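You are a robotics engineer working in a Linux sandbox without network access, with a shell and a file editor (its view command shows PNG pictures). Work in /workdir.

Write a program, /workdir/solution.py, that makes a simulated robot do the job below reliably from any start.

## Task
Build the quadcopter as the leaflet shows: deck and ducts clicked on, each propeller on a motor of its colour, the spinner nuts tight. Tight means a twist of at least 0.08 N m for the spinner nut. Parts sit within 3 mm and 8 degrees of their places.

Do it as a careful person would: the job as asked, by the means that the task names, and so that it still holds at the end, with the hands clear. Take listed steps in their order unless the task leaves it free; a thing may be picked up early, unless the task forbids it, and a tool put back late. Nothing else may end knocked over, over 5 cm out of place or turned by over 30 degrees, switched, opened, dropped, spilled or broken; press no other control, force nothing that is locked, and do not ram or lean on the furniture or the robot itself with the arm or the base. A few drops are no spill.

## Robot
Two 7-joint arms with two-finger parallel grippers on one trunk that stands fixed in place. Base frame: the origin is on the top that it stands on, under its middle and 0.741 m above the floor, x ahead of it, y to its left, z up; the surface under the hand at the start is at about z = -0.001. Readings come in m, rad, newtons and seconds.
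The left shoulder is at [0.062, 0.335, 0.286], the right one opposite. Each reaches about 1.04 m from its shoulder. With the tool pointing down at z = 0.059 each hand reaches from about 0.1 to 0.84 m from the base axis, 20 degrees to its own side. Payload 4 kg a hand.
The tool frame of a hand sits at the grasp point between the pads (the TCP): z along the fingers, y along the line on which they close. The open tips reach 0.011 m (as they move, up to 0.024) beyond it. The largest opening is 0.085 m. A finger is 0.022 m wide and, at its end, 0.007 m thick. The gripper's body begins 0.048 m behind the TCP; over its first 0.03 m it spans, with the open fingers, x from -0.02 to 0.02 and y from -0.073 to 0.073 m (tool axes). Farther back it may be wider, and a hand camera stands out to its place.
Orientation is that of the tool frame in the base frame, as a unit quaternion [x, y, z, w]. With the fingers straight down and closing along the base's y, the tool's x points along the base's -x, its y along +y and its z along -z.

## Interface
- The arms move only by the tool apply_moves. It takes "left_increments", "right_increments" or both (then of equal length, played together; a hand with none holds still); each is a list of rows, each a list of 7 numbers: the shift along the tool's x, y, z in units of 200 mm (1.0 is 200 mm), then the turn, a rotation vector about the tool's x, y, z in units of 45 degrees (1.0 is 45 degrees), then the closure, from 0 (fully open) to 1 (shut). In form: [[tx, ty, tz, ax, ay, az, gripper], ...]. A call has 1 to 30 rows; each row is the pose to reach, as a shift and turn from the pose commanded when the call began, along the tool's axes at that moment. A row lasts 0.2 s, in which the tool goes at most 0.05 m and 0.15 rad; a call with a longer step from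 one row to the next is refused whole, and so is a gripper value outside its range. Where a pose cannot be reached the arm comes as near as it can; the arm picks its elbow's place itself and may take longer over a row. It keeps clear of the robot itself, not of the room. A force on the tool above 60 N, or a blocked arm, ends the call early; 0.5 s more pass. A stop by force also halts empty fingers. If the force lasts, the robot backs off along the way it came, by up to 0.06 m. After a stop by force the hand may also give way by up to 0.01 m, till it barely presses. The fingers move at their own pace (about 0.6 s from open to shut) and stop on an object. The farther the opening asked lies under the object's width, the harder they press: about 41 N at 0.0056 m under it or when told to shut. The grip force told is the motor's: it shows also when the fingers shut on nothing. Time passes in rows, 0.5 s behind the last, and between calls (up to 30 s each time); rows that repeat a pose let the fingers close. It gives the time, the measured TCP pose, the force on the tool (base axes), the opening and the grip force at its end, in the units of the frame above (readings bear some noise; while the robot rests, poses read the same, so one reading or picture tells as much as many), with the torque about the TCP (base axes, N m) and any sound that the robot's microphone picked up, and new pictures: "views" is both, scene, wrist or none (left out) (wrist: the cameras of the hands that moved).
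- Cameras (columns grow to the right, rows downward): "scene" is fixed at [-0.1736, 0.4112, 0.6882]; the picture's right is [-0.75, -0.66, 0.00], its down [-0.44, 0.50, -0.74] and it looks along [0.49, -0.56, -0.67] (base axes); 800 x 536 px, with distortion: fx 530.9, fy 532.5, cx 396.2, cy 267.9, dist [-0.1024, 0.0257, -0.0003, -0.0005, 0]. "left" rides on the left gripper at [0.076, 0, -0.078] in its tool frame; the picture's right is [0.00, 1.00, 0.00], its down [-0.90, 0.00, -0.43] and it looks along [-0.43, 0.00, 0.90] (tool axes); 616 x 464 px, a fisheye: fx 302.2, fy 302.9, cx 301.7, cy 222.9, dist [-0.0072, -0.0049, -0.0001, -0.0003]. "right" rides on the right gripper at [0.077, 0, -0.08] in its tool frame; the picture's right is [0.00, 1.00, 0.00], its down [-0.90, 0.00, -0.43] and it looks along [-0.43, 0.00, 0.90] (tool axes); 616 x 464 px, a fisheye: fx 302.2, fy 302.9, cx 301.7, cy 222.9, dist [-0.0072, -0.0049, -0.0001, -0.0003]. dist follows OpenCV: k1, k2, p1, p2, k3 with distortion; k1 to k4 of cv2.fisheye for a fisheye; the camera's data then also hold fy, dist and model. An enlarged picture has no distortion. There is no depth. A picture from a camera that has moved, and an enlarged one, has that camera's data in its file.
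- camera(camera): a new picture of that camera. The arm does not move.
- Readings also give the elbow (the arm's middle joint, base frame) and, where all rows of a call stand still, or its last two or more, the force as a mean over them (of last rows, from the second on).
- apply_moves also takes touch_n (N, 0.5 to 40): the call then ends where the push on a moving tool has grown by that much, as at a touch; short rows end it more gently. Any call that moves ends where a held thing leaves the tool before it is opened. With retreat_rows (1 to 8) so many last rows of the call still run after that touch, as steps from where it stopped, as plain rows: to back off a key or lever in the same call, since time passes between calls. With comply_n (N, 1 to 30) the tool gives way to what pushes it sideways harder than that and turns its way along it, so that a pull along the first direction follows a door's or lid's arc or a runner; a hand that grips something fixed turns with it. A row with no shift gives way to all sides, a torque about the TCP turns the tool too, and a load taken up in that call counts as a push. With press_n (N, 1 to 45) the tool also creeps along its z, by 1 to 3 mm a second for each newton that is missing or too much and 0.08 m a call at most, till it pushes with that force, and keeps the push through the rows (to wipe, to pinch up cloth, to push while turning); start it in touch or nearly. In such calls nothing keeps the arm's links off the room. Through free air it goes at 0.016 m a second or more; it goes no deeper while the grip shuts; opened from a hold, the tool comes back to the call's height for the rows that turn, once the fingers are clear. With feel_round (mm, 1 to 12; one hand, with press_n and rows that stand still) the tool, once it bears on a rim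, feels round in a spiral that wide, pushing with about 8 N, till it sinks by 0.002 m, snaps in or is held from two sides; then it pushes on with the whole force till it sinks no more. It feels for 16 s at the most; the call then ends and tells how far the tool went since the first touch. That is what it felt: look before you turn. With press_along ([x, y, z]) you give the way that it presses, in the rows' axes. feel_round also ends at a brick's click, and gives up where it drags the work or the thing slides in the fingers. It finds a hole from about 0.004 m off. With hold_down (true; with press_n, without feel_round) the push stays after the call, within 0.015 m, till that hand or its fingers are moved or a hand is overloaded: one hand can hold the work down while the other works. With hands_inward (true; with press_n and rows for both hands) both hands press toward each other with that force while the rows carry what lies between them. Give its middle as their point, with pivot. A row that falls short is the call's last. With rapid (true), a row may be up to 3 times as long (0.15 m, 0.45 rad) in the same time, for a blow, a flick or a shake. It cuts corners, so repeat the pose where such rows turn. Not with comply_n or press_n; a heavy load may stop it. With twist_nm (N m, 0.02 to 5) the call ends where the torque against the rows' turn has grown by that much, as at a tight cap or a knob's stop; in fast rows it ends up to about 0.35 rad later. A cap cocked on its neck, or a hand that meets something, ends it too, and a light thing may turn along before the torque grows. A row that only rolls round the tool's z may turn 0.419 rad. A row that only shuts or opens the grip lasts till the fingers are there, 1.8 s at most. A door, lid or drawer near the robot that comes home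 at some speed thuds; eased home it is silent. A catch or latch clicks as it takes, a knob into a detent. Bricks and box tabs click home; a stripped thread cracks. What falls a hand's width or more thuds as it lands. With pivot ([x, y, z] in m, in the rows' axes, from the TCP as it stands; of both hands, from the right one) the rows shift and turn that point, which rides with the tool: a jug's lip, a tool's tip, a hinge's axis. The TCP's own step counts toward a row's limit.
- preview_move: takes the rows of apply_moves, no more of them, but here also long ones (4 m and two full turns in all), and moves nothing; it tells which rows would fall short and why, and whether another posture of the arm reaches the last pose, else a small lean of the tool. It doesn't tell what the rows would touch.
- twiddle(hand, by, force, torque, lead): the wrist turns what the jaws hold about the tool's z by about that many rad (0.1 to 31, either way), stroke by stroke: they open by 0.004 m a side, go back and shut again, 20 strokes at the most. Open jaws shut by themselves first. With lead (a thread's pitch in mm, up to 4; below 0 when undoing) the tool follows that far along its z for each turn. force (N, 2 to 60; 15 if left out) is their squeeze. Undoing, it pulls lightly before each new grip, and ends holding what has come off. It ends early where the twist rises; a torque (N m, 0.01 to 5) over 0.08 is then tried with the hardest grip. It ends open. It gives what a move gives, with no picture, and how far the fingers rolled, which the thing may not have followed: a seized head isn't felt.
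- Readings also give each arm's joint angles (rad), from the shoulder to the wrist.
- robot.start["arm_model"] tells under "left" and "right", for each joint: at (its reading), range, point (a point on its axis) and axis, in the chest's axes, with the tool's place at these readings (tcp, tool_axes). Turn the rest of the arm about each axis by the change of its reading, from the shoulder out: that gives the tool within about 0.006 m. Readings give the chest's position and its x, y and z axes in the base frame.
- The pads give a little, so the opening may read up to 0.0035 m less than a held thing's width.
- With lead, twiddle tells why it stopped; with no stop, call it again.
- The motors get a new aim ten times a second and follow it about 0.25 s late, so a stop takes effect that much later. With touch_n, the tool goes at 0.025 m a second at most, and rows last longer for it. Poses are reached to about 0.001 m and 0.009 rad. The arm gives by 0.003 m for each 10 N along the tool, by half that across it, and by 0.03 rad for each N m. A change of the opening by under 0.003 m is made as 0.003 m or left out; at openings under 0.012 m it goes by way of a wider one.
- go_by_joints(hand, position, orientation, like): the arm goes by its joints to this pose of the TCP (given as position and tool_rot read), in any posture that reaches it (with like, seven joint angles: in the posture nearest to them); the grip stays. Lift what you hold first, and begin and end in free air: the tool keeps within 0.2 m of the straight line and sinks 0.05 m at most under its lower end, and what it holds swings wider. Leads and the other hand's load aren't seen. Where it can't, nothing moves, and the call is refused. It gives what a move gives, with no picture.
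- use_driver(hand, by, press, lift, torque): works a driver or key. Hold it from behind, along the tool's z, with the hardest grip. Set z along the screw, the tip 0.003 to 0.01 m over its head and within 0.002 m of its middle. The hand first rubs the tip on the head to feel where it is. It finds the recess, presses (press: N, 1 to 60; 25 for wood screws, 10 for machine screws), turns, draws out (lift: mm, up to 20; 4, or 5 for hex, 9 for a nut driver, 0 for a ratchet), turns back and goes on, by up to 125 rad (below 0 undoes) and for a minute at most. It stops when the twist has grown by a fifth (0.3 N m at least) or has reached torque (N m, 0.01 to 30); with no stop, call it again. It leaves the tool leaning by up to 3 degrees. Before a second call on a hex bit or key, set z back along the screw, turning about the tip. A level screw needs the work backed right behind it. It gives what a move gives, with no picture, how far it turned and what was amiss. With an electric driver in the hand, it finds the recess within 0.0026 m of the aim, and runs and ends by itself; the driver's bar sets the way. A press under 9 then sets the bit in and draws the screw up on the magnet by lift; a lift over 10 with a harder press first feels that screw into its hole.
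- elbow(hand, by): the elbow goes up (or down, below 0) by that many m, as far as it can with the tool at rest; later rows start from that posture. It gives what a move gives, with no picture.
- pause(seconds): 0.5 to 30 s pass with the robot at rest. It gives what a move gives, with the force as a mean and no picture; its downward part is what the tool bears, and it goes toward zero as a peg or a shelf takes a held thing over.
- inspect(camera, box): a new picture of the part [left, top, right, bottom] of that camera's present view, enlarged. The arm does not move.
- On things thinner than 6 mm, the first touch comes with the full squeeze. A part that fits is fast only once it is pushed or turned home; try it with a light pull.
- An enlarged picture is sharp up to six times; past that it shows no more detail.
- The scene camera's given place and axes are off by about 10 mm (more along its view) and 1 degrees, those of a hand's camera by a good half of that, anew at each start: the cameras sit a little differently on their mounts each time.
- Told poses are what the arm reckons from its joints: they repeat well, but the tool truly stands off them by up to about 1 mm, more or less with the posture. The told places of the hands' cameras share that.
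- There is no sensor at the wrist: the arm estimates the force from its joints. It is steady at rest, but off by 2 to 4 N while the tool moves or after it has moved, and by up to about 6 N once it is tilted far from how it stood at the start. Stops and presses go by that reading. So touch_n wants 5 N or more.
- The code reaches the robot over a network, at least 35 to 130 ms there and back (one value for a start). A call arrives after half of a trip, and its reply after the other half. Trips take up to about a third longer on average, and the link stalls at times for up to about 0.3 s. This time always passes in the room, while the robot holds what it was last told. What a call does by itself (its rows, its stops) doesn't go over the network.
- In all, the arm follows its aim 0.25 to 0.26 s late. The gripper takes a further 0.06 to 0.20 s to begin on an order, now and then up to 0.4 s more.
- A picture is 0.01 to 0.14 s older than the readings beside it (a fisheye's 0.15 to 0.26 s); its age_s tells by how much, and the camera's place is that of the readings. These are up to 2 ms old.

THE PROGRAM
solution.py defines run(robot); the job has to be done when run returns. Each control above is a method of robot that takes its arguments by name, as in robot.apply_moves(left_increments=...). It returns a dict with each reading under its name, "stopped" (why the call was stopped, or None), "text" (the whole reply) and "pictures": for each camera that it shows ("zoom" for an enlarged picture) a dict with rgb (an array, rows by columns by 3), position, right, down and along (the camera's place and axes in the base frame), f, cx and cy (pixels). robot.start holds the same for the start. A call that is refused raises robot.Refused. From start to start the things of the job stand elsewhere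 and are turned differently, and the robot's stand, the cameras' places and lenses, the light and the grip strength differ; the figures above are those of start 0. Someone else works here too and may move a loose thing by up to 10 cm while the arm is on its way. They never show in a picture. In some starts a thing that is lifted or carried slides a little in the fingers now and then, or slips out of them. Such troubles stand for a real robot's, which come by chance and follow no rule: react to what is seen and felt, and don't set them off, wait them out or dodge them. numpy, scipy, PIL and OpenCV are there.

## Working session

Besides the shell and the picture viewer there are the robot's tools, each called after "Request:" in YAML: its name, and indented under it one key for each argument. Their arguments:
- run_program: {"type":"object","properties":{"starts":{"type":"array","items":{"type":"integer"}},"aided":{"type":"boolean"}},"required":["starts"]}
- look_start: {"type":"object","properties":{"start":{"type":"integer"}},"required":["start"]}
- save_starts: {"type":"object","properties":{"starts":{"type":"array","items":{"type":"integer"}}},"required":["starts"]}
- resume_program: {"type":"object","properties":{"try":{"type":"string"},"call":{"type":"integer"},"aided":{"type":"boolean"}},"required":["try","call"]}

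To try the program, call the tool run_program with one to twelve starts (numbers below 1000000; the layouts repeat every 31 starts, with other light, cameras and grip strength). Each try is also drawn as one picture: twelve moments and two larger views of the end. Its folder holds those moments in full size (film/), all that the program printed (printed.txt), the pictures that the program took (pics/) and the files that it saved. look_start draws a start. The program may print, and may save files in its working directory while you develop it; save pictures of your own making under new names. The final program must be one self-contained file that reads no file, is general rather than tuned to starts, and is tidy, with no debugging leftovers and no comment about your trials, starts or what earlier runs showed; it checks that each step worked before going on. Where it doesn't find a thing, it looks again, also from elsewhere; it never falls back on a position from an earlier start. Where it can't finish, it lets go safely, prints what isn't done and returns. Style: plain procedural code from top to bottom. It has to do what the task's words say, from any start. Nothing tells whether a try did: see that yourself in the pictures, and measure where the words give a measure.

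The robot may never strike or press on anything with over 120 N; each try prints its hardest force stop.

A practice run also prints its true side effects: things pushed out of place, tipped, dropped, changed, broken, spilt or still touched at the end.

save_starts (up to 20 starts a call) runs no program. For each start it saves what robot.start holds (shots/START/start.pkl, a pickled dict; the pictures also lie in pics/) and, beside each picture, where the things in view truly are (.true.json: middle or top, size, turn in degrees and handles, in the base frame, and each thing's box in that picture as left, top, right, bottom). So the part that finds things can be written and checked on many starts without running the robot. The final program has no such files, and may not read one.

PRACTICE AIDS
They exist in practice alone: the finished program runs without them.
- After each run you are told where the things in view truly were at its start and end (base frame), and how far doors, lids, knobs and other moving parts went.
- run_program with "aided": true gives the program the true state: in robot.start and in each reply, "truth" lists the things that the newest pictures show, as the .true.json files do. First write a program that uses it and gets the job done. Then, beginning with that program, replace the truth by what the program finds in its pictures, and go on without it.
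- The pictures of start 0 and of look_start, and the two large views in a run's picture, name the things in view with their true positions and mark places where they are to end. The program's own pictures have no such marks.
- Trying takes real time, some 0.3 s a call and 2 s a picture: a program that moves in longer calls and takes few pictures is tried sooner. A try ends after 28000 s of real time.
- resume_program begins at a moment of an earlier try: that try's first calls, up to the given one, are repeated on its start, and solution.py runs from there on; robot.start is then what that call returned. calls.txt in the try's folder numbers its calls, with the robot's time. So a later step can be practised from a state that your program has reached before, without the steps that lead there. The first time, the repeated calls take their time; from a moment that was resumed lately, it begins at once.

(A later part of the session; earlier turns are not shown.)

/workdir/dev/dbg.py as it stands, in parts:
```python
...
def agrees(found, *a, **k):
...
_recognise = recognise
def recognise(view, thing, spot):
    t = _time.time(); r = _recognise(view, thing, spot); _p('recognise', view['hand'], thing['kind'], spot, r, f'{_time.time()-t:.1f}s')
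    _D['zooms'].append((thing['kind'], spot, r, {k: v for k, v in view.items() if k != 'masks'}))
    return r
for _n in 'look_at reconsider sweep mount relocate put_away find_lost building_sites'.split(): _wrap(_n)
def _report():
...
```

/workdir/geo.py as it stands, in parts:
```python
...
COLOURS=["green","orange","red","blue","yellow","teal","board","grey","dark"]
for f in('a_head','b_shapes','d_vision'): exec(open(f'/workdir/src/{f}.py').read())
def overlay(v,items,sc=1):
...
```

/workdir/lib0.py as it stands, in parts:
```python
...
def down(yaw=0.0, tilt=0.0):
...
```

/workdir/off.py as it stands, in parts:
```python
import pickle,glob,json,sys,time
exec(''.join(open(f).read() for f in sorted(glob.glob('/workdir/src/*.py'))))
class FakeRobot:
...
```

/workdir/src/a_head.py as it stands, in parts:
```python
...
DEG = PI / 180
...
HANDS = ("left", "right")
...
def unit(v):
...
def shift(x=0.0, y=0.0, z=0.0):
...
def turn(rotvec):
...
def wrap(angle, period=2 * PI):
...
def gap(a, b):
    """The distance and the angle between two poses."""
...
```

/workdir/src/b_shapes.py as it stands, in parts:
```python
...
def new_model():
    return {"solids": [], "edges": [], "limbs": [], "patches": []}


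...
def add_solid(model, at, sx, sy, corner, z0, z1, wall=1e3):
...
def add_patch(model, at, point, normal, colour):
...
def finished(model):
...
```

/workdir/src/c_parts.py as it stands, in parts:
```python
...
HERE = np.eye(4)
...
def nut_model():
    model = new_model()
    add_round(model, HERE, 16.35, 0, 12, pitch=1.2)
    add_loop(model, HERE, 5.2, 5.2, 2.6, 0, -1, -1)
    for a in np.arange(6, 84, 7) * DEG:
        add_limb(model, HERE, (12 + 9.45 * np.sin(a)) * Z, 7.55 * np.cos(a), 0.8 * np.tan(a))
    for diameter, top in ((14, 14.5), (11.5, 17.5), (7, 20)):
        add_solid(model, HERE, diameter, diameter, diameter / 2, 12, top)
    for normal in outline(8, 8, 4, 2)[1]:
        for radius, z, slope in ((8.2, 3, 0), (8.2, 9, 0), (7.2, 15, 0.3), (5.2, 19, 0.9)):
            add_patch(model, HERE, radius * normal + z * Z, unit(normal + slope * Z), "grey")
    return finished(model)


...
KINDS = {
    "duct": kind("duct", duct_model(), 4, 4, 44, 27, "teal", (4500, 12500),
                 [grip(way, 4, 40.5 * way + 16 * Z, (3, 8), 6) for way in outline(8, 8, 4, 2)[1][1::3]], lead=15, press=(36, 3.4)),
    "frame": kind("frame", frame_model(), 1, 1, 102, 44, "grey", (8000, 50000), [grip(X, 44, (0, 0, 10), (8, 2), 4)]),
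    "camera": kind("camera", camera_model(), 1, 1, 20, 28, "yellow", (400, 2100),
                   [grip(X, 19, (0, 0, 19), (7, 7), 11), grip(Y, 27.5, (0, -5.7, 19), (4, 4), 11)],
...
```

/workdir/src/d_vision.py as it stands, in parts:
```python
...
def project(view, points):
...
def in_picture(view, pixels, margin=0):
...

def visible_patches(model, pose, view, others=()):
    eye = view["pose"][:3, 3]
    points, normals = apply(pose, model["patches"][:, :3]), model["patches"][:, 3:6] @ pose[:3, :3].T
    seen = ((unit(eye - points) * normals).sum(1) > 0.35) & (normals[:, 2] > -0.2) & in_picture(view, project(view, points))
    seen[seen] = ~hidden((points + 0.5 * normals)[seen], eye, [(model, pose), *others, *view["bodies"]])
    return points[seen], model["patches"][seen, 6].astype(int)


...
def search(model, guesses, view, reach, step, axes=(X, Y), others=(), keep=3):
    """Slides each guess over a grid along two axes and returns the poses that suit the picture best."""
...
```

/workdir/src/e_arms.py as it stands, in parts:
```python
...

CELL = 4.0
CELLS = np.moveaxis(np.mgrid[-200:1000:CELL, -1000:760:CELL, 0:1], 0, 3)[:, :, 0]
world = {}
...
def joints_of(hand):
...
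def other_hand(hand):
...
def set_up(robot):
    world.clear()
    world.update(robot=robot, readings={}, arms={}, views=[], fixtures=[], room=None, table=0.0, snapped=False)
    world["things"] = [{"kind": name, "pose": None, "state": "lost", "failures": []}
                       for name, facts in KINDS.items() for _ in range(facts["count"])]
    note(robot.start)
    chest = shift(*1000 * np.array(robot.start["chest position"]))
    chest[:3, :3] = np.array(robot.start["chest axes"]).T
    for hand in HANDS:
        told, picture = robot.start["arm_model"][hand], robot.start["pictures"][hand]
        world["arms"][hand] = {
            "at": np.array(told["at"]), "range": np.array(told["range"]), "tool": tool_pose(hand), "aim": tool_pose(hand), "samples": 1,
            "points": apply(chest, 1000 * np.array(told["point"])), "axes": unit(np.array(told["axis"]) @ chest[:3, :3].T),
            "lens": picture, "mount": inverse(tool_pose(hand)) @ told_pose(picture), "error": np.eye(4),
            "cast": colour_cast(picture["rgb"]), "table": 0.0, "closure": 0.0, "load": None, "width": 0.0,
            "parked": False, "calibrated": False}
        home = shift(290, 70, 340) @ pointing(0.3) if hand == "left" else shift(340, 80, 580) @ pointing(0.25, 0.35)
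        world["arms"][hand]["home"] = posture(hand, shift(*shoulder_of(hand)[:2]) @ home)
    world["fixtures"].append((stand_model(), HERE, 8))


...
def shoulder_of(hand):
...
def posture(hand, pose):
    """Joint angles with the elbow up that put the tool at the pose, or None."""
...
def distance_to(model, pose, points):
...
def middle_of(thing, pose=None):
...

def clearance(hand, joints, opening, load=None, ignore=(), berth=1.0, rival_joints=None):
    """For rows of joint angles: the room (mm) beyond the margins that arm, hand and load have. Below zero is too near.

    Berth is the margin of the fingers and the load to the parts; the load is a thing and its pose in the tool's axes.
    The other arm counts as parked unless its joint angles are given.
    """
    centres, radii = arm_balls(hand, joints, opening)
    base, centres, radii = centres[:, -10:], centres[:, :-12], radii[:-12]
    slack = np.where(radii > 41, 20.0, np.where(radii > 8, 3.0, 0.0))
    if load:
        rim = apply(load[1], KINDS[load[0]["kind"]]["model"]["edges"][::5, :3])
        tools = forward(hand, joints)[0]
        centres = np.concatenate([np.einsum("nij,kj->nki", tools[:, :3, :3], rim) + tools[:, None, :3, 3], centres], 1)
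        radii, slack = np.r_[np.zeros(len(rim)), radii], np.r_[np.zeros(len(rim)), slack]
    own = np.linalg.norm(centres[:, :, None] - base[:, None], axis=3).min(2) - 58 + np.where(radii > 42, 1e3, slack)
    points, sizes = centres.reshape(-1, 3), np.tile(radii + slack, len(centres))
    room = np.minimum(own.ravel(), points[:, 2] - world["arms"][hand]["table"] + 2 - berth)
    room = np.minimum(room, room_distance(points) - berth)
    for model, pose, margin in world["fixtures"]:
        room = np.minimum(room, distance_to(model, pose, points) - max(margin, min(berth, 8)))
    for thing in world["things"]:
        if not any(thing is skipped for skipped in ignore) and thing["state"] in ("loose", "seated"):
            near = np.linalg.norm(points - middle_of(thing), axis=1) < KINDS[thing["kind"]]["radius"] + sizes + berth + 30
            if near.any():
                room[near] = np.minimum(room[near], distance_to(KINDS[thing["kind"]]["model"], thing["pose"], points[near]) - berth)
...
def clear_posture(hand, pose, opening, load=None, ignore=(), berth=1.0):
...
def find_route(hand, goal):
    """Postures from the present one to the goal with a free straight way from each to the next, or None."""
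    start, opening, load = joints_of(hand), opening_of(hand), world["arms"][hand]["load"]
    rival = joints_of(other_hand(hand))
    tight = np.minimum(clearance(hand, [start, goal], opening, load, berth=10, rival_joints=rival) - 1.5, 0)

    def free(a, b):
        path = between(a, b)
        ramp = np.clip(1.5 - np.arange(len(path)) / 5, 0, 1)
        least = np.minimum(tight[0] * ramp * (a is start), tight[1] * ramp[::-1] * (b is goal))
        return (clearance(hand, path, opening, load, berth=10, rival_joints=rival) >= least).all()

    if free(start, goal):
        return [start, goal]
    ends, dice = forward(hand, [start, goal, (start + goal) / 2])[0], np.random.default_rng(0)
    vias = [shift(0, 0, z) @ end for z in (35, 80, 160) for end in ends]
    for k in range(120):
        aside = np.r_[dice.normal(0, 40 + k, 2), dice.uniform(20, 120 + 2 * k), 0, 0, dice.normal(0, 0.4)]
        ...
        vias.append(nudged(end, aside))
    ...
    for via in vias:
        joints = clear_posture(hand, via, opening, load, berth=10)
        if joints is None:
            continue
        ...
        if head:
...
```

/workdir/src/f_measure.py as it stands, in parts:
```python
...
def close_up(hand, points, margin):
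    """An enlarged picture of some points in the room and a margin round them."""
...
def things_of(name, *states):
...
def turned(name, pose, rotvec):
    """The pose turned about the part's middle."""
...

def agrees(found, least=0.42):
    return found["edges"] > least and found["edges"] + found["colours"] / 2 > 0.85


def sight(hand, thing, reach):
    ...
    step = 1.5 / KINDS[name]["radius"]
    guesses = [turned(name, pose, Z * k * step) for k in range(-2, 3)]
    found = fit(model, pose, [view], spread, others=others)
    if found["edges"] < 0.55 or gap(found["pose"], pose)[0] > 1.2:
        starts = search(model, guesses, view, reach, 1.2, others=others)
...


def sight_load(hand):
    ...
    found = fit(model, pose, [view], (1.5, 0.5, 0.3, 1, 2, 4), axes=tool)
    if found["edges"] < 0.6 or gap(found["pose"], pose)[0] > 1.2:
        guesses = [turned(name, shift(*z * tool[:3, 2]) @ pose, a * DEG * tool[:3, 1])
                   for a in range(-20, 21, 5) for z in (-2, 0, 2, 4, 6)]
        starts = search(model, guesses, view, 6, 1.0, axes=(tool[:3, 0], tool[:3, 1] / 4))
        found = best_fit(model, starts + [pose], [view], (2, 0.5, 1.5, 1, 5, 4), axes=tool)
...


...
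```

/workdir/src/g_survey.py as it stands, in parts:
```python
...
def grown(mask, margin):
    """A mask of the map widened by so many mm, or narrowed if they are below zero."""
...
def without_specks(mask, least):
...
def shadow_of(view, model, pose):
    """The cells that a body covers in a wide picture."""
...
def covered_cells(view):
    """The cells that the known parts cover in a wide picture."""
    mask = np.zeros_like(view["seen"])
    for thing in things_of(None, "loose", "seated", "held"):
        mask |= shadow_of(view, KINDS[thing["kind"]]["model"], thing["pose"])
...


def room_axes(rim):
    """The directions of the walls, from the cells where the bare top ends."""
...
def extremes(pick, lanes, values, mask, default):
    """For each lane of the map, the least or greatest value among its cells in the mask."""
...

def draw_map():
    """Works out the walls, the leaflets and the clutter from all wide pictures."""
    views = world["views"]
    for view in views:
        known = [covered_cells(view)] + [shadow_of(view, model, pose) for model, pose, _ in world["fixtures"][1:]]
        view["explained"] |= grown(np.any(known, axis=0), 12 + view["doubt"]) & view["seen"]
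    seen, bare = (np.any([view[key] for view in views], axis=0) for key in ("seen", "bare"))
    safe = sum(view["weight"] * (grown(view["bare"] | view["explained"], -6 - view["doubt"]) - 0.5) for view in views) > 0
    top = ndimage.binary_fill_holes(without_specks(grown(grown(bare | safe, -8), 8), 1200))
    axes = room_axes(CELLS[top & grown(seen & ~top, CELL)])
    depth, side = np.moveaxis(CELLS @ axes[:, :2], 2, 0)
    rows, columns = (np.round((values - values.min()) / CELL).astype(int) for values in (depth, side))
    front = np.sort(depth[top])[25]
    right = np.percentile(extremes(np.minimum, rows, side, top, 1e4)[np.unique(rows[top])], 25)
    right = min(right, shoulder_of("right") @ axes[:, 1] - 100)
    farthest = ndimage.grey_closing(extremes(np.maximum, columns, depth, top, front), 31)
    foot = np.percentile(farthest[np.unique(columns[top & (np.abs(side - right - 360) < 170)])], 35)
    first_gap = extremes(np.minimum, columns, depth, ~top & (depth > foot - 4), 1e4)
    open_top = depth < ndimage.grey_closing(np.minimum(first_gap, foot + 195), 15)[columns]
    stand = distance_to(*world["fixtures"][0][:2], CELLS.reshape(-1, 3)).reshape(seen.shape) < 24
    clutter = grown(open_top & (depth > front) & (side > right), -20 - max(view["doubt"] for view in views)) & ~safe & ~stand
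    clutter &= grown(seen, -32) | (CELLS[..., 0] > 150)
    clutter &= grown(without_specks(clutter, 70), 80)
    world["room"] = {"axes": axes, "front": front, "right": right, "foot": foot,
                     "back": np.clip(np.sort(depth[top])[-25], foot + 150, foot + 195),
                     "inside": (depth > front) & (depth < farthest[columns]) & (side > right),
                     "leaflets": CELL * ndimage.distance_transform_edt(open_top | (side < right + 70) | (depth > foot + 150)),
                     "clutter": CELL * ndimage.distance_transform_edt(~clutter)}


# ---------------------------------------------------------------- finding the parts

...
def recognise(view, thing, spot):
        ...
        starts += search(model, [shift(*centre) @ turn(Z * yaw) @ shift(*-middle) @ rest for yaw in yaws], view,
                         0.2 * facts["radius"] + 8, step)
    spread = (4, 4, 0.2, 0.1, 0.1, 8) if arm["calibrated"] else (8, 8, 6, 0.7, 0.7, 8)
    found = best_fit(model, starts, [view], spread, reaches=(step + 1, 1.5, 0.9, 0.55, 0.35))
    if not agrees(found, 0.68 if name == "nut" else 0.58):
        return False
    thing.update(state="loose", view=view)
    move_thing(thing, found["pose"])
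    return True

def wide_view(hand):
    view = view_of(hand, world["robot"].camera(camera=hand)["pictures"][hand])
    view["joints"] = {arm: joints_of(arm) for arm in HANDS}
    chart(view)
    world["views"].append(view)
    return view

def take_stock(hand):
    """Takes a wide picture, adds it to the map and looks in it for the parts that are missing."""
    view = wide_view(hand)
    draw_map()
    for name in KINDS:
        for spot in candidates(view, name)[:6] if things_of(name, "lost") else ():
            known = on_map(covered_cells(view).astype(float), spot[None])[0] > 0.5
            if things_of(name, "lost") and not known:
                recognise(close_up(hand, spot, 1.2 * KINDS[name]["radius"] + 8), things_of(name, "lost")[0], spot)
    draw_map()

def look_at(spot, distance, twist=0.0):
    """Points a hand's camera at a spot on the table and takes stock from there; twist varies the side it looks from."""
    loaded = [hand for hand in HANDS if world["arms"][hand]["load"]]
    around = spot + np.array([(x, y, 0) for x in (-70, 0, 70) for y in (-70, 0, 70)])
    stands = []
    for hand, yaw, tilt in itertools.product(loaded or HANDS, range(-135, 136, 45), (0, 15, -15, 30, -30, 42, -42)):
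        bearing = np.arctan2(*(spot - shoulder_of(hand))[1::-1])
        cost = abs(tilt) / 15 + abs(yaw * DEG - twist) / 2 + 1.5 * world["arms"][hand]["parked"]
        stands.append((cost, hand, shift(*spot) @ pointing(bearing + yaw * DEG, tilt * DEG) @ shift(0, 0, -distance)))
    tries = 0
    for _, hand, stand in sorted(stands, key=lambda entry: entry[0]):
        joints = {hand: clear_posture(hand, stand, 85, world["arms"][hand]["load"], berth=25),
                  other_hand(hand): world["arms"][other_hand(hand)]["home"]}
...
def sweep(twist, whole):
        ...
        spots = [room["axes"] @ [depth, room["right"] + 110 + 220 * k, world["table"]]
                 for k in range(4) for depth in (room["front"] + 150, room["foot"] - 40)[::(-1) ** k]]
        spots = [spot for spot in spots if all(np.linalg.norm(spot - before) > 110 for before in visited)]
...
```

```bash
cd /workdir && grep -H "held thing left" runs/0{08,09,10,11,12,13}*/{log,printed}.txt 2>/dev/null | cut -c1-170; sed -n '452,470p;538,550p' runs/017_start2/log.txt | cut -c1-200 | grep -v "^ *#.*\]  \['hard"; grep -n "frame" runs/017_start7/log.txt | grep "fit" | cut -c1-140 | tail -22
```

```text
runs/010_start2/printed.txt:  #70 apply_moves {} pos [327.8 -69.3  52.2] F [-0.9, 1.2, 1.8] M [-0.08, -0.18, 0.09] open 0.0148 0.1 STOP ['stopped in row 6 (right hand): t
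runs/012_start33/log.txt:  #203 apply_moves {} pos [ 375.8 -135.    47.2] F [0.9, 0.5, -0.8] M [-0.23, 0.16, -0.05] open 0.0336 0.1 STOP ['stopped in row 4 (right hand): 
    fit 79 battery e0.76 c1.00 ok [  57.74 -211.72   -6.23] yaw 68.7 tilt 0.0 moved [-0.09  0.11 -0.26]
    #186 apply_moves {} pos [  59.7 -206.9   53.5] F [1.7, -2.4, 1.3] M [0.33, 0.4, 0.01] open 0.0676 0.1  ['hardest press of base, trunk or arm so far: 60 N', 'stops so far: 1']
    #187 apply_moves {'touch_n': 7} pos [  58.3 -210.3   30.9] F [-0.2, -2.6, -0.8] M [0.38, 0.1, -0.11] open 0.0676 0.0  ['hardest press of base, trunk or arm so far: 60 N', 'stops so far: 1']
    #188 apply_moves {} pos [  58.2 -210.4   32. ] F [0.2, -3.5, 0.4] M [0.56, 0.18, -0.08] open 0.052 35.2  ['hardest press of base, trunk or arm so far: 60 N', 'stops so far: 1']
    #189 apply_moves {} pos [  57.7 -210.5   45.2] F [0.8, -1.9, -0.9] M [0.3, 0.18, -0.06] open 0.052 35.4  ['hardest press of base, trunk or arm so far: 60 N', 'stops so far: 1']
    #190 apply_moves {} pos [  57.9 -210.9   76.6] F [-0.1, -3.1, -2.4] M [0.42, 0.13, -0.09] open 0.052 35.2  ['hardest press of base, trunk or arm so far: 60 N', 'stops so far: 1']
  < pick True  (11.3s)
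  > insert left [ 0.   4.  43.1] yaw 0.0 tilt 0.0 [call 190 t 316.0]
    > travel left [325.95 -71.18 120.65] yaw -86.1 tilt 170.0 [call 190 t 316.0]
      #191 apply_moves {} pos [ 126.6 -193.1   83. ] F [0.1, -0.9, 0.0] M [0.11, 0.25, -0.06] open 0.0452 0.2 STOP ['hardest press of base, trunk or arm so far: 60 N', 'stops so far: 1', 'stopped in r
    < travel False  (1.6s)
  < insert False  (1.6s)
  > put_away left [call 191 t 317.9]
    > let_go left lost back=0 [call 191 t 317.9]
      #192 apply_moves {} pos [ 126.9 -193.2   83. ] F [0.6, -0.7, 0.3] M [0.1, 0.3, -0.04] open 0.0624 0.1  ['hardest press of base, trunk or arm so far: 60 N', 'stops so far: 1']
    < let_go None  (1.1s)
  < put_away None  (1.1s)
< mount False  (14.0s)
==== ADVANCE ['battery'] call 192
      < travel True  (1.3s)
      fit 89 nut e0.80 c0.74 ok [410.69 -78.     2.2 ] yaw -168.5 tilt 90.0 moved [-0.82  0.62  0.02]
      #223 apply_moves {} pos [442.3 -71.6  41.5] F [1.1, -2.9, -0.9] M [0.39, 0.36, -0.2] open 0.032 0.0  ['hardest press of base, trunk or arm so far: 60 N', 'stops so far: 1']
      fit 90 nut e0.80 c0.71 ok [410.53 -77.85   2.33] yaw -168.0 tilt 90.0 moved [-0.16  0.15  0.15]
      #225 apply_moves {} pos [442.6 -71.6  41.6] F [1.2, -2.8, -0.9] M [0.38, 0.37, -0.19] open 0.032 0.1  ['hardest press of base, trunk or arm so far: 60 N', 'stops so far: 1']
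      #226 apply_moves {'touch_n': 7} pos [431.6 -73.7  22.6] F [0.1, -3.9, -0.4] M [0.55, 0.13, -0.41] open 0.032 0.0  ['hardest press of base, trunk or arm so far: 60 N', 'stops so far: 1']
      #227 apply_moves {} pos [432.1 -73.6  23.7] F [0.9, -4.0, 2.0] M [0.49, 0.17, -0.37] open 0.0144 21.8  ['hardest press of base, trunk or arm so far: 60 N', 'stops so far: 1']
      #228 apply_moves {} pos [431.1 -73.3  30.6] F [0.1, -1.9, -1.1] M [0.36, 0.23, -0.22] open 0.0076 0.0 STOP ['hardest press of base, trunk or arm so far: 60 N', 'stops so far: 1', 'stopped in row
      #229 apply_moves {} pos [431.5 -73.4  67.8] F [-0.2, -3.2, -2.7] M [0.35, 0.39, -0.33] open 0.0076 0.1  ['hardest press of base, trunk or arm so far: 60 N', 'stops so far: 1']
      > let_go left lost back=0 [call 229 t 371.1]
        #230 apply_moves {} pos [431.4 -73.3  67.5] F [-0.2, -3.0, -2.5] M [0.34, 0.38, -0.3] open 0.0264 0.1  ['hardest press of base, trunk or arm so far: 60 N', 'stops so far: 1']
      < let_go None  (0.6s)
    < pick False  (10.4s)
494:    fit 75 frame e0.85 c0.92 ok [ 320.46 -299.64   -1.15] yaw 173.3 tilt 0.1 moved [-0.03  0.28  0.31]
503:    fit 76 frame e0.84 c0.94 ok [ 320.69 -300.13   -1.28] yaw 173.3 tilt 0.1 moved [ 0.23 -0.48  0.18]
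578:    fit 84 frame+ e0.78 c0.94 ok [ 319.97 -299.46   -1.39] yaw 173.3 tilt 0.1 moved [-0.72  0.67  0.08]
583:    fit 86 frame+ e0.81 c0.94 ok [ 320.62 -298.95   -1.16] yaw 173.3 tilt 0.1 moved [0.65 0.51 0.31]
592:    fit 87 frame+ e0.80 c0.91 ok [ 320.43 -299.58   -1.32] yaw 173.3 tilt 0.1 moved [-0.19 -0.63  0.14]
667:    fit 95 frame+ e0.76 c0.95 ok [ 320.64 -299.57   -1.24] yaw 173.2 tilt 0.1 moved [0.22 0.01 0.22]
672:    fit 97 frame+ e0.79 c0.94 ok [ 320.42 -299.16   -1.32] yaw 173.3 tilt 0.1 moved [-0.23  0.41  0.14]
681:    fit 98 frame+ e0.77 c0.94 ok [ 320.65 -299.32   -1.34] yaw 173.3 tilt 0.1 moved [ 0.23 -0.16  0.12]
699:    fit 100 frame+ e0.79 c0.75 ok [ 321.11 -299.76   -1.38] yaw 173.2 tilt 0.0 moved [ 0.46 -0.44  0.09]
736:    fit 105 frame+ e0.77 c0.96 ok [ 320.51 -299.3    -1.25] yaw 173.3 tilt 0.1 moved [-0.6   0.46  0.21]
741:    fit 107 frame+ e0.76 c0.96 ok [ 320.98 -299.31   -1.09] yaw 173.3 tilt 0.1 moved [ 0.47 -0.02  0.37]
750:    fit 108 frame+ e0.76 c0.96 ok [ 320.76 -299.39   -0.99] yaw 173.3 tilt 0.1 moved [-0.22 -0.08  0.47]
789:    fit 113 frame+ e0.82 c0.92 ok [ 320.47 -298.85   -1.35] yaw 173.5 tilt 0.1 moved [-0.29  0.54 -0.02]
794:    fit 115 frame+ e0.82 c0.91 ok [ 320.59 -299.12   -1.09] yaw 173.5 tilt 0.1 moved [ 0.13 -0.27  0.23]
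803:    fit 116 frame+ e0.80 c0.94 ok [ 320.44 -298.78   -1.37] yaw 173.6 tilt 0.1 moved [-0.15  0.35 -0.05]
821:    fit 118 frame+ e0.83 c0.89 ok [ 320.37 -298.09   -1.16] yaw 172.5 tilt 0.2 moved [-0.07  0.69  0.16]
862:    fit 123 frame+ e0.86 c0.83 ok [ 320.49 -297.85   -1.43] yaw 172.2 tilt 0.1 moved [0.11 0.24 0.03]
867:    fit 125 frame+ e0.84 c0.81 ok [ 320.22 -297.72   -1.34] yaw 172.3 tilt 0.1 moved [-0.27  0.13  0.13]
876:    fit 126 frame+ e0.85 c0.82 ok [ 320.31 -297.72   -1.54] yaw 172.2 tilt 0.1 moved [ 0.1  -0.   -0.07]
893:    fit 128 frame+ e0.84 c0.85 ok [ 320.71 -297.71   -1.34] yaw 172.3 tilt 0.1 moved [0.4  0.02 0.12]
929:    fit 133 frame+ e0.24 c0.25 NO [ 324.37 -296.46   -1.35] yaw 172.3 tilt 0.1 moved [0.06 0.04 0.12]
992:        fit 134 frame+ e0.19 c0.27 NO [ -52.96 -830.74   -1.46] yaw 64.0 tilt 0.0 moved [0.13 1.25 0.01]
```

```bash
cd /workdir && cat tmp/o5.py; grep -n "camera" runs/017_start3/log.txt | grep "fit\|pick" | cut -c1-150 | head -12
```

```text
exec(open('/workdir/off.py').read())
for d in sys.argv[1:]:
    D=pickle.load(open(f'{d}/survey.pkl','rb')); world.clear(); world.update(pickle.load(open(f'{d}/world.pkl','rb')))
    R=lambda:'%d/%d/%d'%tuple(world['room'][k] for k in('right','foot','back'))
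    world['views']=D['views']
    for v in world['views']: chart(v)
    draw_map(); out=[d[-8:],'front %d yaw %.1f'%(world['room']['front'],yaw_of(world['room']['axes'])/DEG),R(),'|']
    for a in world['arms'].values(): a.update(error=np.eye(4),calibrated=False,table=0.)
    world['views']=[]; world['things']=[]
    for i,v in enumerate(D['views'][:8]):
        chart(v); world['views'].append(v)
        if i>=2: draw_map(); out.append(R())
    print(*out)
46:      fit 7 camera e0.91 c0.77 ok [522.28 -63.81  -6.25] yaw -95.4 tilt 0.4 moved [-0.24  3.47 -6.25]
168:    fit 30 camera e0.91 c0.77 ok [526.16 -58.66  -1.61] yaw -95.3 tilt 0.0 moved [-0.01 -0.03 -0.  ]
306:  > pick <camera loose [526.16 -58.66  -1.61] yaw -95.3 tilt 0.0> <plan right w19 o35 cost 2.40 hold [ 0.   -0.27 37.23] yaw 90.0 tilt 170.0 targe
311:    fit 51 camera e0.92 c0.86 ok [526.12 -58.53  -1.64] yaw -95.9 tilt 0.0 moved [-0.04  0.13 -0.03]
313:    fit 52 camera e0.00 c0.00 NO [525.88 -61.75  -1.61] yaw -95.3 tilt 0.0 moved [-0.24  0.38 -0.  ]
323:    fit 53 camera e0.82 c0.61 ok [484.36   2.88  -1.6 ] yaw -91.8 tilt 0.0 moved [ 0.21 -0.26  0.  ]
335:  > pick <camera loose [484.36   2.88  -1.6 ] yaw -91.8 tilt 0.0> <plan right w19 o35 cost 0.79 hold [ 0.  -0.  35.6] yaw 90.0 tilt 180.0 target [
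340:    fit 54 camera e0.89 c0.91 ok [483.85   2.71  -1.65] yaw -91.7 tilt 0.0 moved [-0.52 -0.18 -0.04]
342:    fit 55 camera e0.94 c0.93 ok [484.16   2.77  -1.56] yaw -91.8 tilt 0.0 moved [0.32 0.06 0.05]
354:      fit 56 camera e0.93 c0.78 ok [312.8  -58.87  56.02] yaw -68.9 tilt 0.1 moved [ 0.25  0.24 -0.03]
359:      fit 58 camera e0.95 c0.85 ok [312.72 -58.5   24.47] yaw -68.5 tilt 0.2 moved [ 0.08 -0.02  0.07]
371:    fit 61 camera e0.93 c0.99 ok [312.76 -58.27  11.3 ] yaw -68.4 tilt 0.6 moved [0.05 0.16 0.27]
```

```bash
cd /workdir && grep -H "fit [0-9]* nut" runs/017_start[23]/log.txt | cut -c1-150 | tail -50
```

```text
runs/017_start3/log.txt:    fit 38 nut e0.84 c0.75 ok [ 243.57 -228.61    6.51] yaw -58.5 tilt 90.0 moved [-0.3  -0.12 -0.03]
runs/017_start3/log.txt:    fit 39 nut e0.87 c0.74 ok [ 168.6  -245.39    6.52] yaw 87.6 tilt 90.0 moved [ 3.22 -1.74 -0.02]
runs/017_start3/log.txt:    fit 40 nut e0.92 c0.90 ok [ 696.35 -280.21    6.54] yaw -50.6 tilt 90.0 moved [-0.01  0.   -0.  ]
runs/017_start3/log.txt:    fit 41 nut e0.91 c0.90 ok [498.08  45.81   6.52] yaw 80.1 tilt 90.0 moved [-0.29  0.   -0.03]
runs/017_start3/log.txt:    fit 187 nut e0.76 c0.75 ok [ 243.94 -229.25    6.51] yaw 122.0 tilt 90.0 moved [ 0.37 -0.64 -0.03]
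runs/017_start3/log.txt:    fit 188 nut e0.77 c0.75 ok [ 243.99 -228.87    6.5 ] yaw 122.0 tilt 90.0 moved [ 0.05  0.39 -0.05]
runs/017_start3/log.txt:      fit 189 nut e0.72 c0.78 ok [399.62 169.51  27.84] yaw 1.2 tilt 0.9 moved [-0.24  0.15 -0.25]
runs/017_start3/log.txt:    fit 190 nut e0.69 c0.44 ok [400.23 170.    -1.57] yaw 1.6 tilt 0.0 moved [-0.04 -0.15  0.04]
runs/017_start3/log.txt:    fit 191 nut e0.68 c0.31 NO [400.37 169.94  -1.56] yaw 1.6 tilt 0.0 moved [ 0.14 -0.06  0.04]
runs/017_start3/log.txt:    fit 192 nut e0.68 c0.35 NO [400.33 170.19  -1.64] yaw 10.3 tilt 0.0 moved [ 0.86 -1.   -0.03]
runs/017_start3/log.txt:    fit 193 nut e0.41 c0.73 NO [264.31 353.83   6.55] yaw 139.0 tilt 90.0 moved [-0.5   1.26  0.  ]
runs/017_start3/log.txt:    fit 194 nut e0.44 c0.70 NO [252.58 404.98   6.56] yaw -58.5 tilt 90.0 moved [-1.3   1.27  0.01]
runs/017_start3/log.txt:    fit 195 nut e0.38 c0.63 NO [167.05 357.76   6.54] yaw -40.6 tilt 90.0 moved [ 0.56 -0.13 -0.  ]
runs/017_start3/log.txt:      fit 196 nut e0.90 c0.50 ok [400.28 170.32  -1.61] yaw 10.3 tilt 0.0 moved [ 0.69  0.27 -0.01]
runs/017_start3/log.txt:    fit 197 nut e0.73 c0.32 ok [400.42 170.08  -1.56] yaw 10.3 tilt 0.0 moved [ 0.15 -0.24  0.05]
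runs/017_start3/log.txt:    fit 198 nut e0.69 c0.25 NO [400.4  170.09  -1.57] yaw 10.3 tilt 0.0 moved [-0.02  0.01  0.04]
runs/017_start3/log.txt:    fit 199 nut e0.82 c0.27 ok [400.29 170.38  -1.6 ] yaw 20.6 tilt 0.0 moved [-0.8  -0.86  0.01]
runs/017_start3/log.txt:    fit 200 nut e0.69 c0.38 ok [399.75 170.03  -1.6 ] yaw 20.6 tilt 0.0 moved [-0.54 -0.35  0.  ]
runs/017_start3/log.txt:    fit 201 nut e0.64 c0.25 NO [400.19 170.24  -1.56] yaw 20.6 tilt 0.0 moved [0.44 0.21 0.05]
runs/017_start3/log.txt:    fit 202 nut e0.67 c0.37 NO [400.41 169.89  -1.64] yaw 10.3 tilt 0.0 moved [-0.25 -2.46 -0.03]
runs/017_start3/log.txt:    fit 203 nut e0.44 c0.70 NO [325.71 355.78  -1.61] yaw 0.0 tilt 0.0 moved [ 0.09  0.5  -0.01]
runs/017_start3/log.txt:    fit 204 nut e0.49 c0.74 NO [344.39 383.95  -1.61] yaw 20.6 tilt 0.0 moved [ 0.41 -0.29 -0.  ]
runs/017_start3/log.txt:    fit 205 nut e0.46 c0.80 NO [266.42 353.7    6.54] yaw -45.4 tilt 90.0 moved [-0.15  0.72 -0.  ]
runs/017_start3/log.txt:    fit 206 nut e0.77 c0.87 ok [253.6  406.03   6.57] yaw -44.0 tilt 90.0 moved [-1.41  1.79  0.02]
runs/017_start3/log.txt:    fit 207 nut e0.79 c0.75 ok [ 168.4  -245.48    6.53] yaw -108.5 tilt 90.0 moved [-0.21 -0.08 -0.02]
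runs/017_start3/log.txt:    fit 208 nut e0.75 c0.75 ok [ 168.48 -245.95    6.59] yaw -108.5 tilt 90.0 moved [ 0.08 -0.48  0.04]
runs/017_start3/log.txt:      fit 209 nut e0.75 c0.92 ok [399.66 169.71  28.64] yaw 27.9 tilt 0.3 moved [0.03 0.12 0.26]
runs/017_start3/log.txt:    fit 210 nut e0.37 c0.72 NO [401.3  175.07  10.88] yaw 41.6 tilt 3.6 moved [-0.61  0.41 -0.52]
runs/017_start3/log.txt:    fit 211 nut e0.77 c0.89 ok [404.88 176.33   6.54] yaw 70.3 tilt 90.0 moved [-0.43  0.   -0.  ]
runs/017_start3/log.txt:    fit 212 nut e0.78 c0.74 ok [405.14 176.59   7.22] yaw 71.3 tilt 90.0 moved [ 0.26  0.26 -0.04]
runs/017_start3/log.txt:    fit 213 nut e0.78 c0.75 ok [406.4  176.6    7.25] yaw -109.2 tilt 90.0 moved [ 0.06  0.01 -0.01]
runs/017_start3/log.txt:      fit 214 nut e0.80 c0.71 ok [429.99 229.59  29.14] yaw 99.6 tilt 1.0 moved [-0.25 -0.08 -0.06]
runs/017_start3/log.txt:    fit 215 nut e0.79 c0.18 ok [429.31 230.56  -0.84] yaw 100.1 tilt 0.0 moved [-0.89  0.76  0.05]
runs/017_start3/log.txt:    fit 216 nut e0.76 c0.14 NO [429.71 230.21  -0.82] yaw 100.1 tilt 0.0 moved [ 0.4  -0.36  0.07]
runs/017_start3/log.txt:    fit 217 nut e0.41 c1.00 NO [265.44 352.71   7.26] yaw 129.3 tilt 90.0 moved [0.52 0.6  0.  ]
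runs/017_start3/log.txt:    fit 218 nut e0.37 c1.00 NO [379.31 427.97   7.26] yaw -169.3 tilt 90.0 moved [0.12 0.22 0.  ]
runs/017_start3/log.txt:    fit 219 nut e0.31 c1.00 NO [309.22 431.9    7.26] yaw -68.7 tilt 90.0 moved [0.48 0.52 0.  ]
runs/017_start3/log.txt:    fit 220 nut e0.51 c0.70 NO [169.9  352.54   7.27] yaw 170.1 tilt 90.0 moved [-1.27  0.81  0.01]
runs/017_start3/log.txt:    fit 221 nut e0.69 c1.00 ok [166.35 401.96   7.26] yaw -67.4 tilt 90.0 moved [-0.09 -0.12 -0.  ]
runs/017_start3/log.txt:    fit 222 nut e0.83 c0.92 ok [497.87  46.18   7.2 ] yaw 80.4 tilt 90.0 moved [-0.2   0.37 -0.05]
runs/017_start3/log.txt:    fit 223 nut e0.85 c0.92 ok [497.83  46.07   7.26] yaw -99.4 tilt 90.0 moved [-0.04 -0.11  0.01]
runs/017_start3/log.txt:      fit 224 nut e0.85 c1.00 ok [438.34 148.07  37.41] yaw 170.3 tilt 89.9 moved [ 0.03 -0.14  0.06]
runs/017_start3/log.txt:    fit 225 nut e0.77 c0.75 ok [440.66 149.4    6.49] yaw -43.6 tilt 90.0 moved [-1.29  0.23 -0.05]
runs/017_start3/log.txt:    fit 226 nut e0.83 c0.75 ok [440.31 149.36   6.56] yaw 141.1 tilt 90.0 moved [-0.35 -0.04  0.02]
runs/017_start3/log.txt:      fit 227 nut e0.75 c0.84 ok [414.75 214.9   28.18] yaw 51.4 tilt 1.3 moved [ 0.04 -0.06 -0.04]
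runs/017_start3/log.txt:    fit 228 nut e0.77 c0.44 ok [414.8  214.44  -1.6 ] yaw 50.8 tilt 0.0 moved [-0.57 -0.8   0.  ]
runs/017_start3/log.txt:    fit 229 nut e0.79 c0.31 ok [414.77 214.38  -1.48] yaw 50.8 tilt 0.0 moved [-0.03 -0.06  0.12]
runs/017_start3/log.txt:      fit 230 nut e0.82 c0.78 ok [428.86 -91.74  84.45] yaw 169.1 tilt 1.0 moved [-0.43  0.25 -0.02]
runs/017_start3/log.txt:      fit 232 nut e0.79 c0.83 ok [428.29 -91.86  47.74] yaw 169.6 tilt 0.2 moved [ 0.03 -0.05 -0.02]
runs/017_start3/log.txt:    fit 235 nut e0.82 c0.88 ok [429.44 -92.95  35.15] yaw 168.4 tilt 0.2 moved [-0.02 -0.2   0.37]
```

```bash
cd /workdir && d=runs/017_start3; python3 montage.py tmp/m.png 4 0.55 $d/f191.jpg $d/f196.jpg $d/f199.jpg $d/f202.jpg $d/f206.jpg $d/f221.jpg $d/f210.jpg $d/f216.jpg
```

```text
(no output)
```

View /workdir/tmp/m.png

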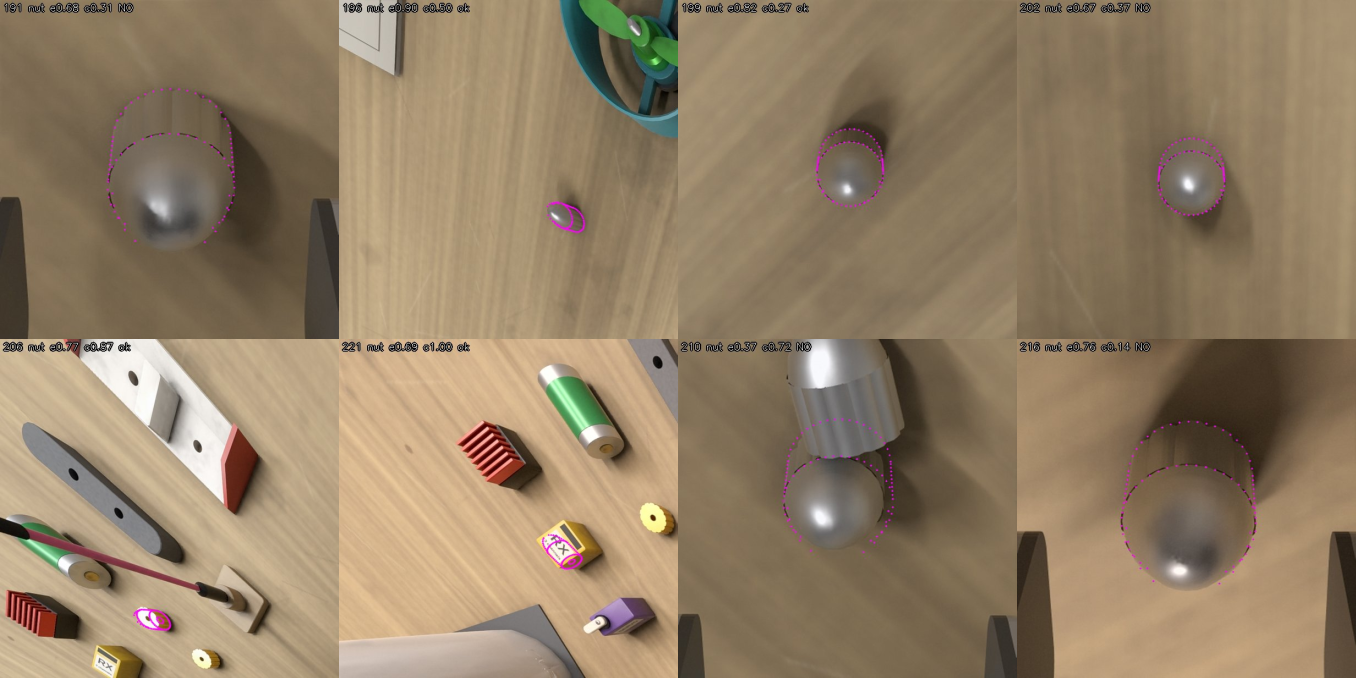

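```bash
cd /workdir && cat > ed.py <<'E'
def sub(f, *pairs):
    p='/workdir/src/'+f+'.py' if '/' not in f else '/workdir/'+f; s=open(p).read()
    for a,b in zip(pairs[::2],pairs[1::2]):
        assert s.count(a)==1,(f,s.count(a),a)
        s=s.replace(a,b)
    open(p,'w').write(s)
def fn(f, name, text):
    import re
    p='/workdir/src/'+f+'.py'; s=open(p).read()
    a=s.index('def '+name+'('); m=re.search(r'\n\n\n(?=\S)',s[a:]); b=a+m.start() if m else len(s.rstrip('\n'))
    s=s[:a]+text.strip('\n')+s[b:] if text else s[:a].rstrip('\n')+s[b:]
    open(p,'w').write(s)
E
python3 - <<'E'
exec(open('/workdir/ed.py').read())
sub('c_parts','''            add_patch(model, HERE, radius * normal + z * Z, unit(normal + slope * Z), "grey")
    return finished(model)''','''            add_patch(model, HERE, radius * normal + z * Z, unit(normal + slope * Z), "grey")
    return finished({**model, "mirror": True})''',
'''(7.2, 15, 0.3), (5.2, 19, 0.9))''','''(7.2, 15, 0.3), (5.2, 19, 0.9), (2.6, 20.9, 2.2))''')
sub('b_shapes','''"patches": []}''','''"patches": [], "mirror": False}''')
sub('d_vision','''    seen = ((unit(eye - points) * normals).sum(1) > 0.35) & (normals[:, 2] > -0.2) & in_picture(view, project(view, points))
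''','''    rays = unit(eye - points)
    facing = (rays * normals).sum(1)
    seen = (facing > 0.35) & (normals[:, 2] > -0.2) & in_picture(view, project(view, points))
    if model["mirror"]:
        seen &= 2 * facing * normals[:, 2] - rays[:, 2] > 0.3
''','''def visible_patches(model, pose, view, others=()):
''','''def visible_patches(model, pose, view, others=()):
    """The places where a part should show its colour; a mirror shows that of the table where it looks down."""
''')
sub('e_arms','''def clearance(hand, joints, opening, load=None, ignore=(), berth=1.0, rival_joints=None):''','''def clearance(hand, joints, opening, load=None, ignore=(), berth=1.0, rival_joints=None, floor=0.0):''',
'''    The other arm counts as parked unless its joint angles are given.''','''    The other arm counts as parked unless its joint angles are given. Floor is a least height over the table.''',
'''world["arms"][hand]["table"] + 2 - berth)''','''world["arms"][hand]["table"] - floor + 2 - berth)''',
'''    rival = joints_of(other_hand(hand))
    tight = np.minimum(clearance(hand, [start, goal], opening, load, berth=10, rival_joints=rival) - 1.5, 0)
''','''
    def room(path):
        return clearance(hand, path, opening, load, berth=10, rival_joints=joints_of(other_hand(hand)), floor=OVERHEAD - 10)

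    tight = np.minimum(room([start, goal]) - 1.5, 0)
''','''(clearance(hand, path, opening, load, berth=10, rival_joints=rival) >= least).all()''','''(room(path) >= least).all()''',
'''        joints = clear_posture(hand, via, opening, load, berth=10)
        if joints is None:''','''        joints = posture(hand, via)
        if joints is None or room(joints)[0] < 0:''',
'''for z in (35, 80, 160)''','''for z in (45, 90, 160)''',
'''CELL = 4.0
''','''OVERHEAD = 78
CELL = 4.0
''','''room=None, table=0.0,''','''room=None, taken=[], table=0.0,''','''"state": "lost", "failures": []}''','''"state": "lost", "faint": False, "failures": []}''')
sub('f_measure','''def agrees(found, least=0.42):
    return found["edges"] > least and found["edges"] + found["colours"] / 2 > 0.85''','''def agrees(found, least=0.42):
    return found["edges"] > least and found["edges"] + found["colours"] / 3 > 0.74''',
'''    if found["edges"] < 0.6 or gap(found["pose"], pose)[0] > 1.2:
        guesses = [turned(name, shift(*z * tool[:3, 2]) @ pose, a * DEG * tool[:3, 1])
                   for a in range(-20, 21, 5) for z in (-2, 0, 2, 4, 6)]
''','''    if found["edges"] < 0.68 or gap(found["pose"], pose)[0] > 1.2:
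        rolls = range(-20, 21, 4) if name in ("orange", "green") else [0]
        guesses = [turned(name, shift(*z * tool[:3, 2]) @ pose @ turn(Z * roll * DEG), pitch * DEG * tool[:3, 1])
                   for pitch in range(-20, 21, 5) for z in (-2, 0, 2, 4, 6) for roll in rolls]
''','''    if found["edges"] < 0.55 or gap(found["pose"], pose)[0] > 1.2:''','''    if found["edges"] < 0.65 or gap(found["pose"], pose)[0] > 1.2:''',
'''    guesses = [turned(name, pose, Z * k * step) for k in range(-2, 3)]
    found =''','''    guesses = [turned(name, pose, Z * k * step) for k in range(-5, 6)]
    found =''')
fn('g_survey','draw_map','''
def draw_map():
    """Works out the walls, the leaflets and the clutter from all wide pictures; what was not seen counts as taken."""
    views, footprints = world["views"], np.zeros(CELLS.shape[:2], bool)
    doubt = max(view["doubt"] for view in views)
    for view in views:
        known = [covered_cells(view)] + [shadow_of(view, model, pose) for model, pose, _ in world["fixtures"][1:]]
        view["explained"] |= grown(np.any(known, axis=0), 12 + view["doubt"]) & view["seen"]
    for thing in things_of(None, "loose", "seated"):
        footprints |= shadow_of({"pose": shift(0, 0, 1e5), "table": 0}, KINDS[thing["kind"]]["model"], thing["pose"])
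    seen, bare = (np.any([view[key] for view in views], axis=0) for key in ("seen", "bare"))
    safe = sum(view["weight"] * (grown(view["bare"] | view["explained"], -6 - view["doubt"]) - 0.5) for view in views) > 0
    top = ndimage.binary_fill_holes(without_specks(grown(grown(bare | footprints, -8), 8), 1200))
    axes = room_axes(CELLS[top & grown(seen & ~top, CELL)])
    depth, side = np.moveaxis(CELLS @ axes[:, :2], 2, 0)
    rows, columns = (np.round((values - values.min()) / CELL).astype(int) for values in (depth, side))
    front, back = np.sort(depth[top])[[25, -25]]
    right = np.percentile(extremes(np.minimum, rows, side, top, 1e4)[np.unique(rows[top])], 25)
    right = min(right, shoulder_of("right") @ axes[:, 1] - 100)
    farthest = ndimage.grey_closing(extremes(np.maximum, columns, depth, top, front), 31)
    first_gap = extremes(np.minimum, columns, depth, ~top & (depth > back - LEAFLET), 1e4)
    open_top = depth < ndimage.grey_closing(np.minimum(first_gap, back), 15)[columns]
    stand = distance_to(*world["fixtures"][0][:2], CELLS.reshape(-1, 3)).reshape(seen.shape) < 24
    clutter = grown(open_top & (depth > front) & (side > right), -20 - doubt) & ~safe & ~stand
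    clutter &= grown(seen, -32) | (CELLS[..., 0] > 150)
    clutter &= grown(without_specks(clutter, 70), 80)
    world["room"] = {"axes": axes, "front": front, "right": right, "back": back,
                     "inside": (depth > front) & (depth < farthest[columns]) & (side > right),
                     "leaflets": CELL * ndimage.distance_transform_edt(open_top | (side < right + 70) | (depth > back - 45)),
                     "clutter": CELL * ndimage.distance_transform_edt(~clutter)}
''')
sub('e_arms','OVERHEAD = 78\n','OVERHEAD = 78\nLEAFLET = 198\n')
sub('g_survey','room["foot"] - 40','max(room["back"] - LEAFLET - 35, room["front"] + 480)',
'things_of(None, "loose", "seated", "held")','things_of(None, "loose", "seated")',
'''    if not agrees(found, 0.68 if name == "nut" else 0.58):
        return False
    thing.update(state="loose", view=view)
''','''    if not agrees(found, 0.55 + 1.2 / facts["radius"]) or found["colours"] < 0.35:
        return False
    thing.update(state="loose", view=view, faint=found["edges"] < 0.62 + 2.8 / facts["radius"] and np.linalg.norm(eye - spot) > 280)
''','''def recognise(view, thing, spot):''','''def recognise(view, thing, spot, reach=8):''','''0.2 * facts["radius"] + 8, step)''','''0.2 * facts["radius"] + reach, step)''',
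'''    view["joints"] = {arm: joints_of(arm) for arm in HANDS}
''','''    view["joints"] = {arm: joints_of(arm) for arm in HANDS}
    view["bodies"] += [(envelope(thing["kind"]), thing["pose"]) for thing in things_of(None, "held")]
''','''def wide_view(hand):''','''def envelope(name):
    model, size = new_model(), KINDS[name]["radius"] + 3
    add_solid(model, HERE, 2 * size, 2 * size, size, -3, KINDS[name]["height"] + 3)
    return finished(model)


def wide_view(hand):''',
'''                recognise(close_up(hand, spot, 1.2 * KINDS[name]["radius"] + 8), things_of(name, "lost")[0], spot)
''','''                recognise(close_up(hand, spot, 1.2 * KINDS[name]["radius"] + 8), things_of(name, "lost")[0], spot)
''',
'''+ 1.5 * world["arms"][hand]["parked"]
''','''+ 1.5 * world["arms"][hand]["parked"]
        cost -= 3 * world["arms"][hand]["calibrated"]
''','''berth=25),''','''berth=20 if world["arms"][hand]["calibrated"] else 35),''')
fn('g_survey','sweep','''
def place_of(thing):
    return np.r_[middle_of(thing)[:2], world["table"]]


def confirm():
    """Takes a closer look at the parts that were recognised only faintly, from afar."""
    for thing in things_of(None) * 3 if any(arm["calibrated"] for arm in world["arms"].values()) else ():
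        if thing["faint"] and thing["state"] == "loose":
            thing.update(state="lost", faint=False)
            if not look_at(place_of(thing), 130):
                thing["state"] = "loose"


def sweep(twist, whole):
    """Looks over the table from the wall on the right leftward: all of it, or only till nothing is missing."""
    visited = []
    confirm()
    while whole or things_of(None, "lost"):
        room = world["room"]
        depths = room["front"] + 150, max(room["back"] - LEAFLET - 35, room["front"] + 480)
        spots = [room["axes"] @ [depth, room["right"] + 110 + 220 * k, world["table"]] for k in range(4) for depth in depths[::(-1) ** k]]
        spots = [spot for spot in spots if all(np.linalg.norm(spot - before) > 110 for before in visited)]
        if not spots:
            break
        visited.append(spots[0])
        look_at(spots[0], 310, twist)
        confirm()
''')
fn('g_survey','find_lost','''
def look_round(thing):
    """Looks for a part round the place where it was, from several sides."""
    for distance in (230, 310, 150):
        if thing["state"] == "lost" and thing["pose"] is not None:
            hand = look_at(place_of(thing), distance, wrap(2.0 * len(world["views"]), 4.6))
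            if hand and thing["state"] == "lost" and thing["kind"] == "frame":
                recognise(close_up(hand, middle_of(thing), 210), thing, middle_of(thing), 95)


def find_lost():
    """Looks for the parts that are not where they were: first round there, then all over the table."""
    for thing in things_of(None, "lost"):
        look_round(thing)
    sweep(wrap(2.0 * len(world["views"]), 4.6), False)
''')
sub('g_survey','''            take_stock(hand)
            return True
        tries += 1
        if tries == 3:
            break
    return False''','''            take_stock(hand)
            return hand
        tries += 1
        if tries == 3:
            break
    return None''','''twist varies the side it looks from."""''','''twist varies the side it looks from.

    Returns the hand that looked, if any.
    """''')
E
sed -i "s/R=lambda:.*/R=lambda:'%d\/%d'%tuple(world['room'][k] for k in('right','back'))/; s/for v in world\['views'\]: chart(v)/for v in world['views']: chart(v)/" tmp/o5.py; python3 tmp/o5.py runs/017_start* runs/019*
```

```text
7_start0 front -70 yaw 11.5 -565/725 | -562/615 -562/617 -562/702 -562/702 -562/702 -562/702
7_start1 front -88 yaw -9.0 -484/709 | -461/653 -467/653 -475/659 -475/659 -475/659 -477/659
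7_start2 front -49 yaw 2.5 -450/745 | -447/688 -448/739 -448/739 -448/739 -448/739 -448/739
7_start3 front -50 yaw 11.5 -462/740 | -460/647 -465/643 -465/713 -465/713 -465/713 -464/715
7_start5 front -72 yaw -11.5 -564/722 | -480/708 -547/709 -550/715 -550/715 -554/713 -560/711
7_start7 front -65 yaw -7.5 -819/734 | -475/742 -564/742 -580/743 -579/743 -789/742 -818/742
_start19 front -89 yaw 13.0 -570/706 | -574/704 -574/704 -574/705 -574/705 -574/705 -575/705
```

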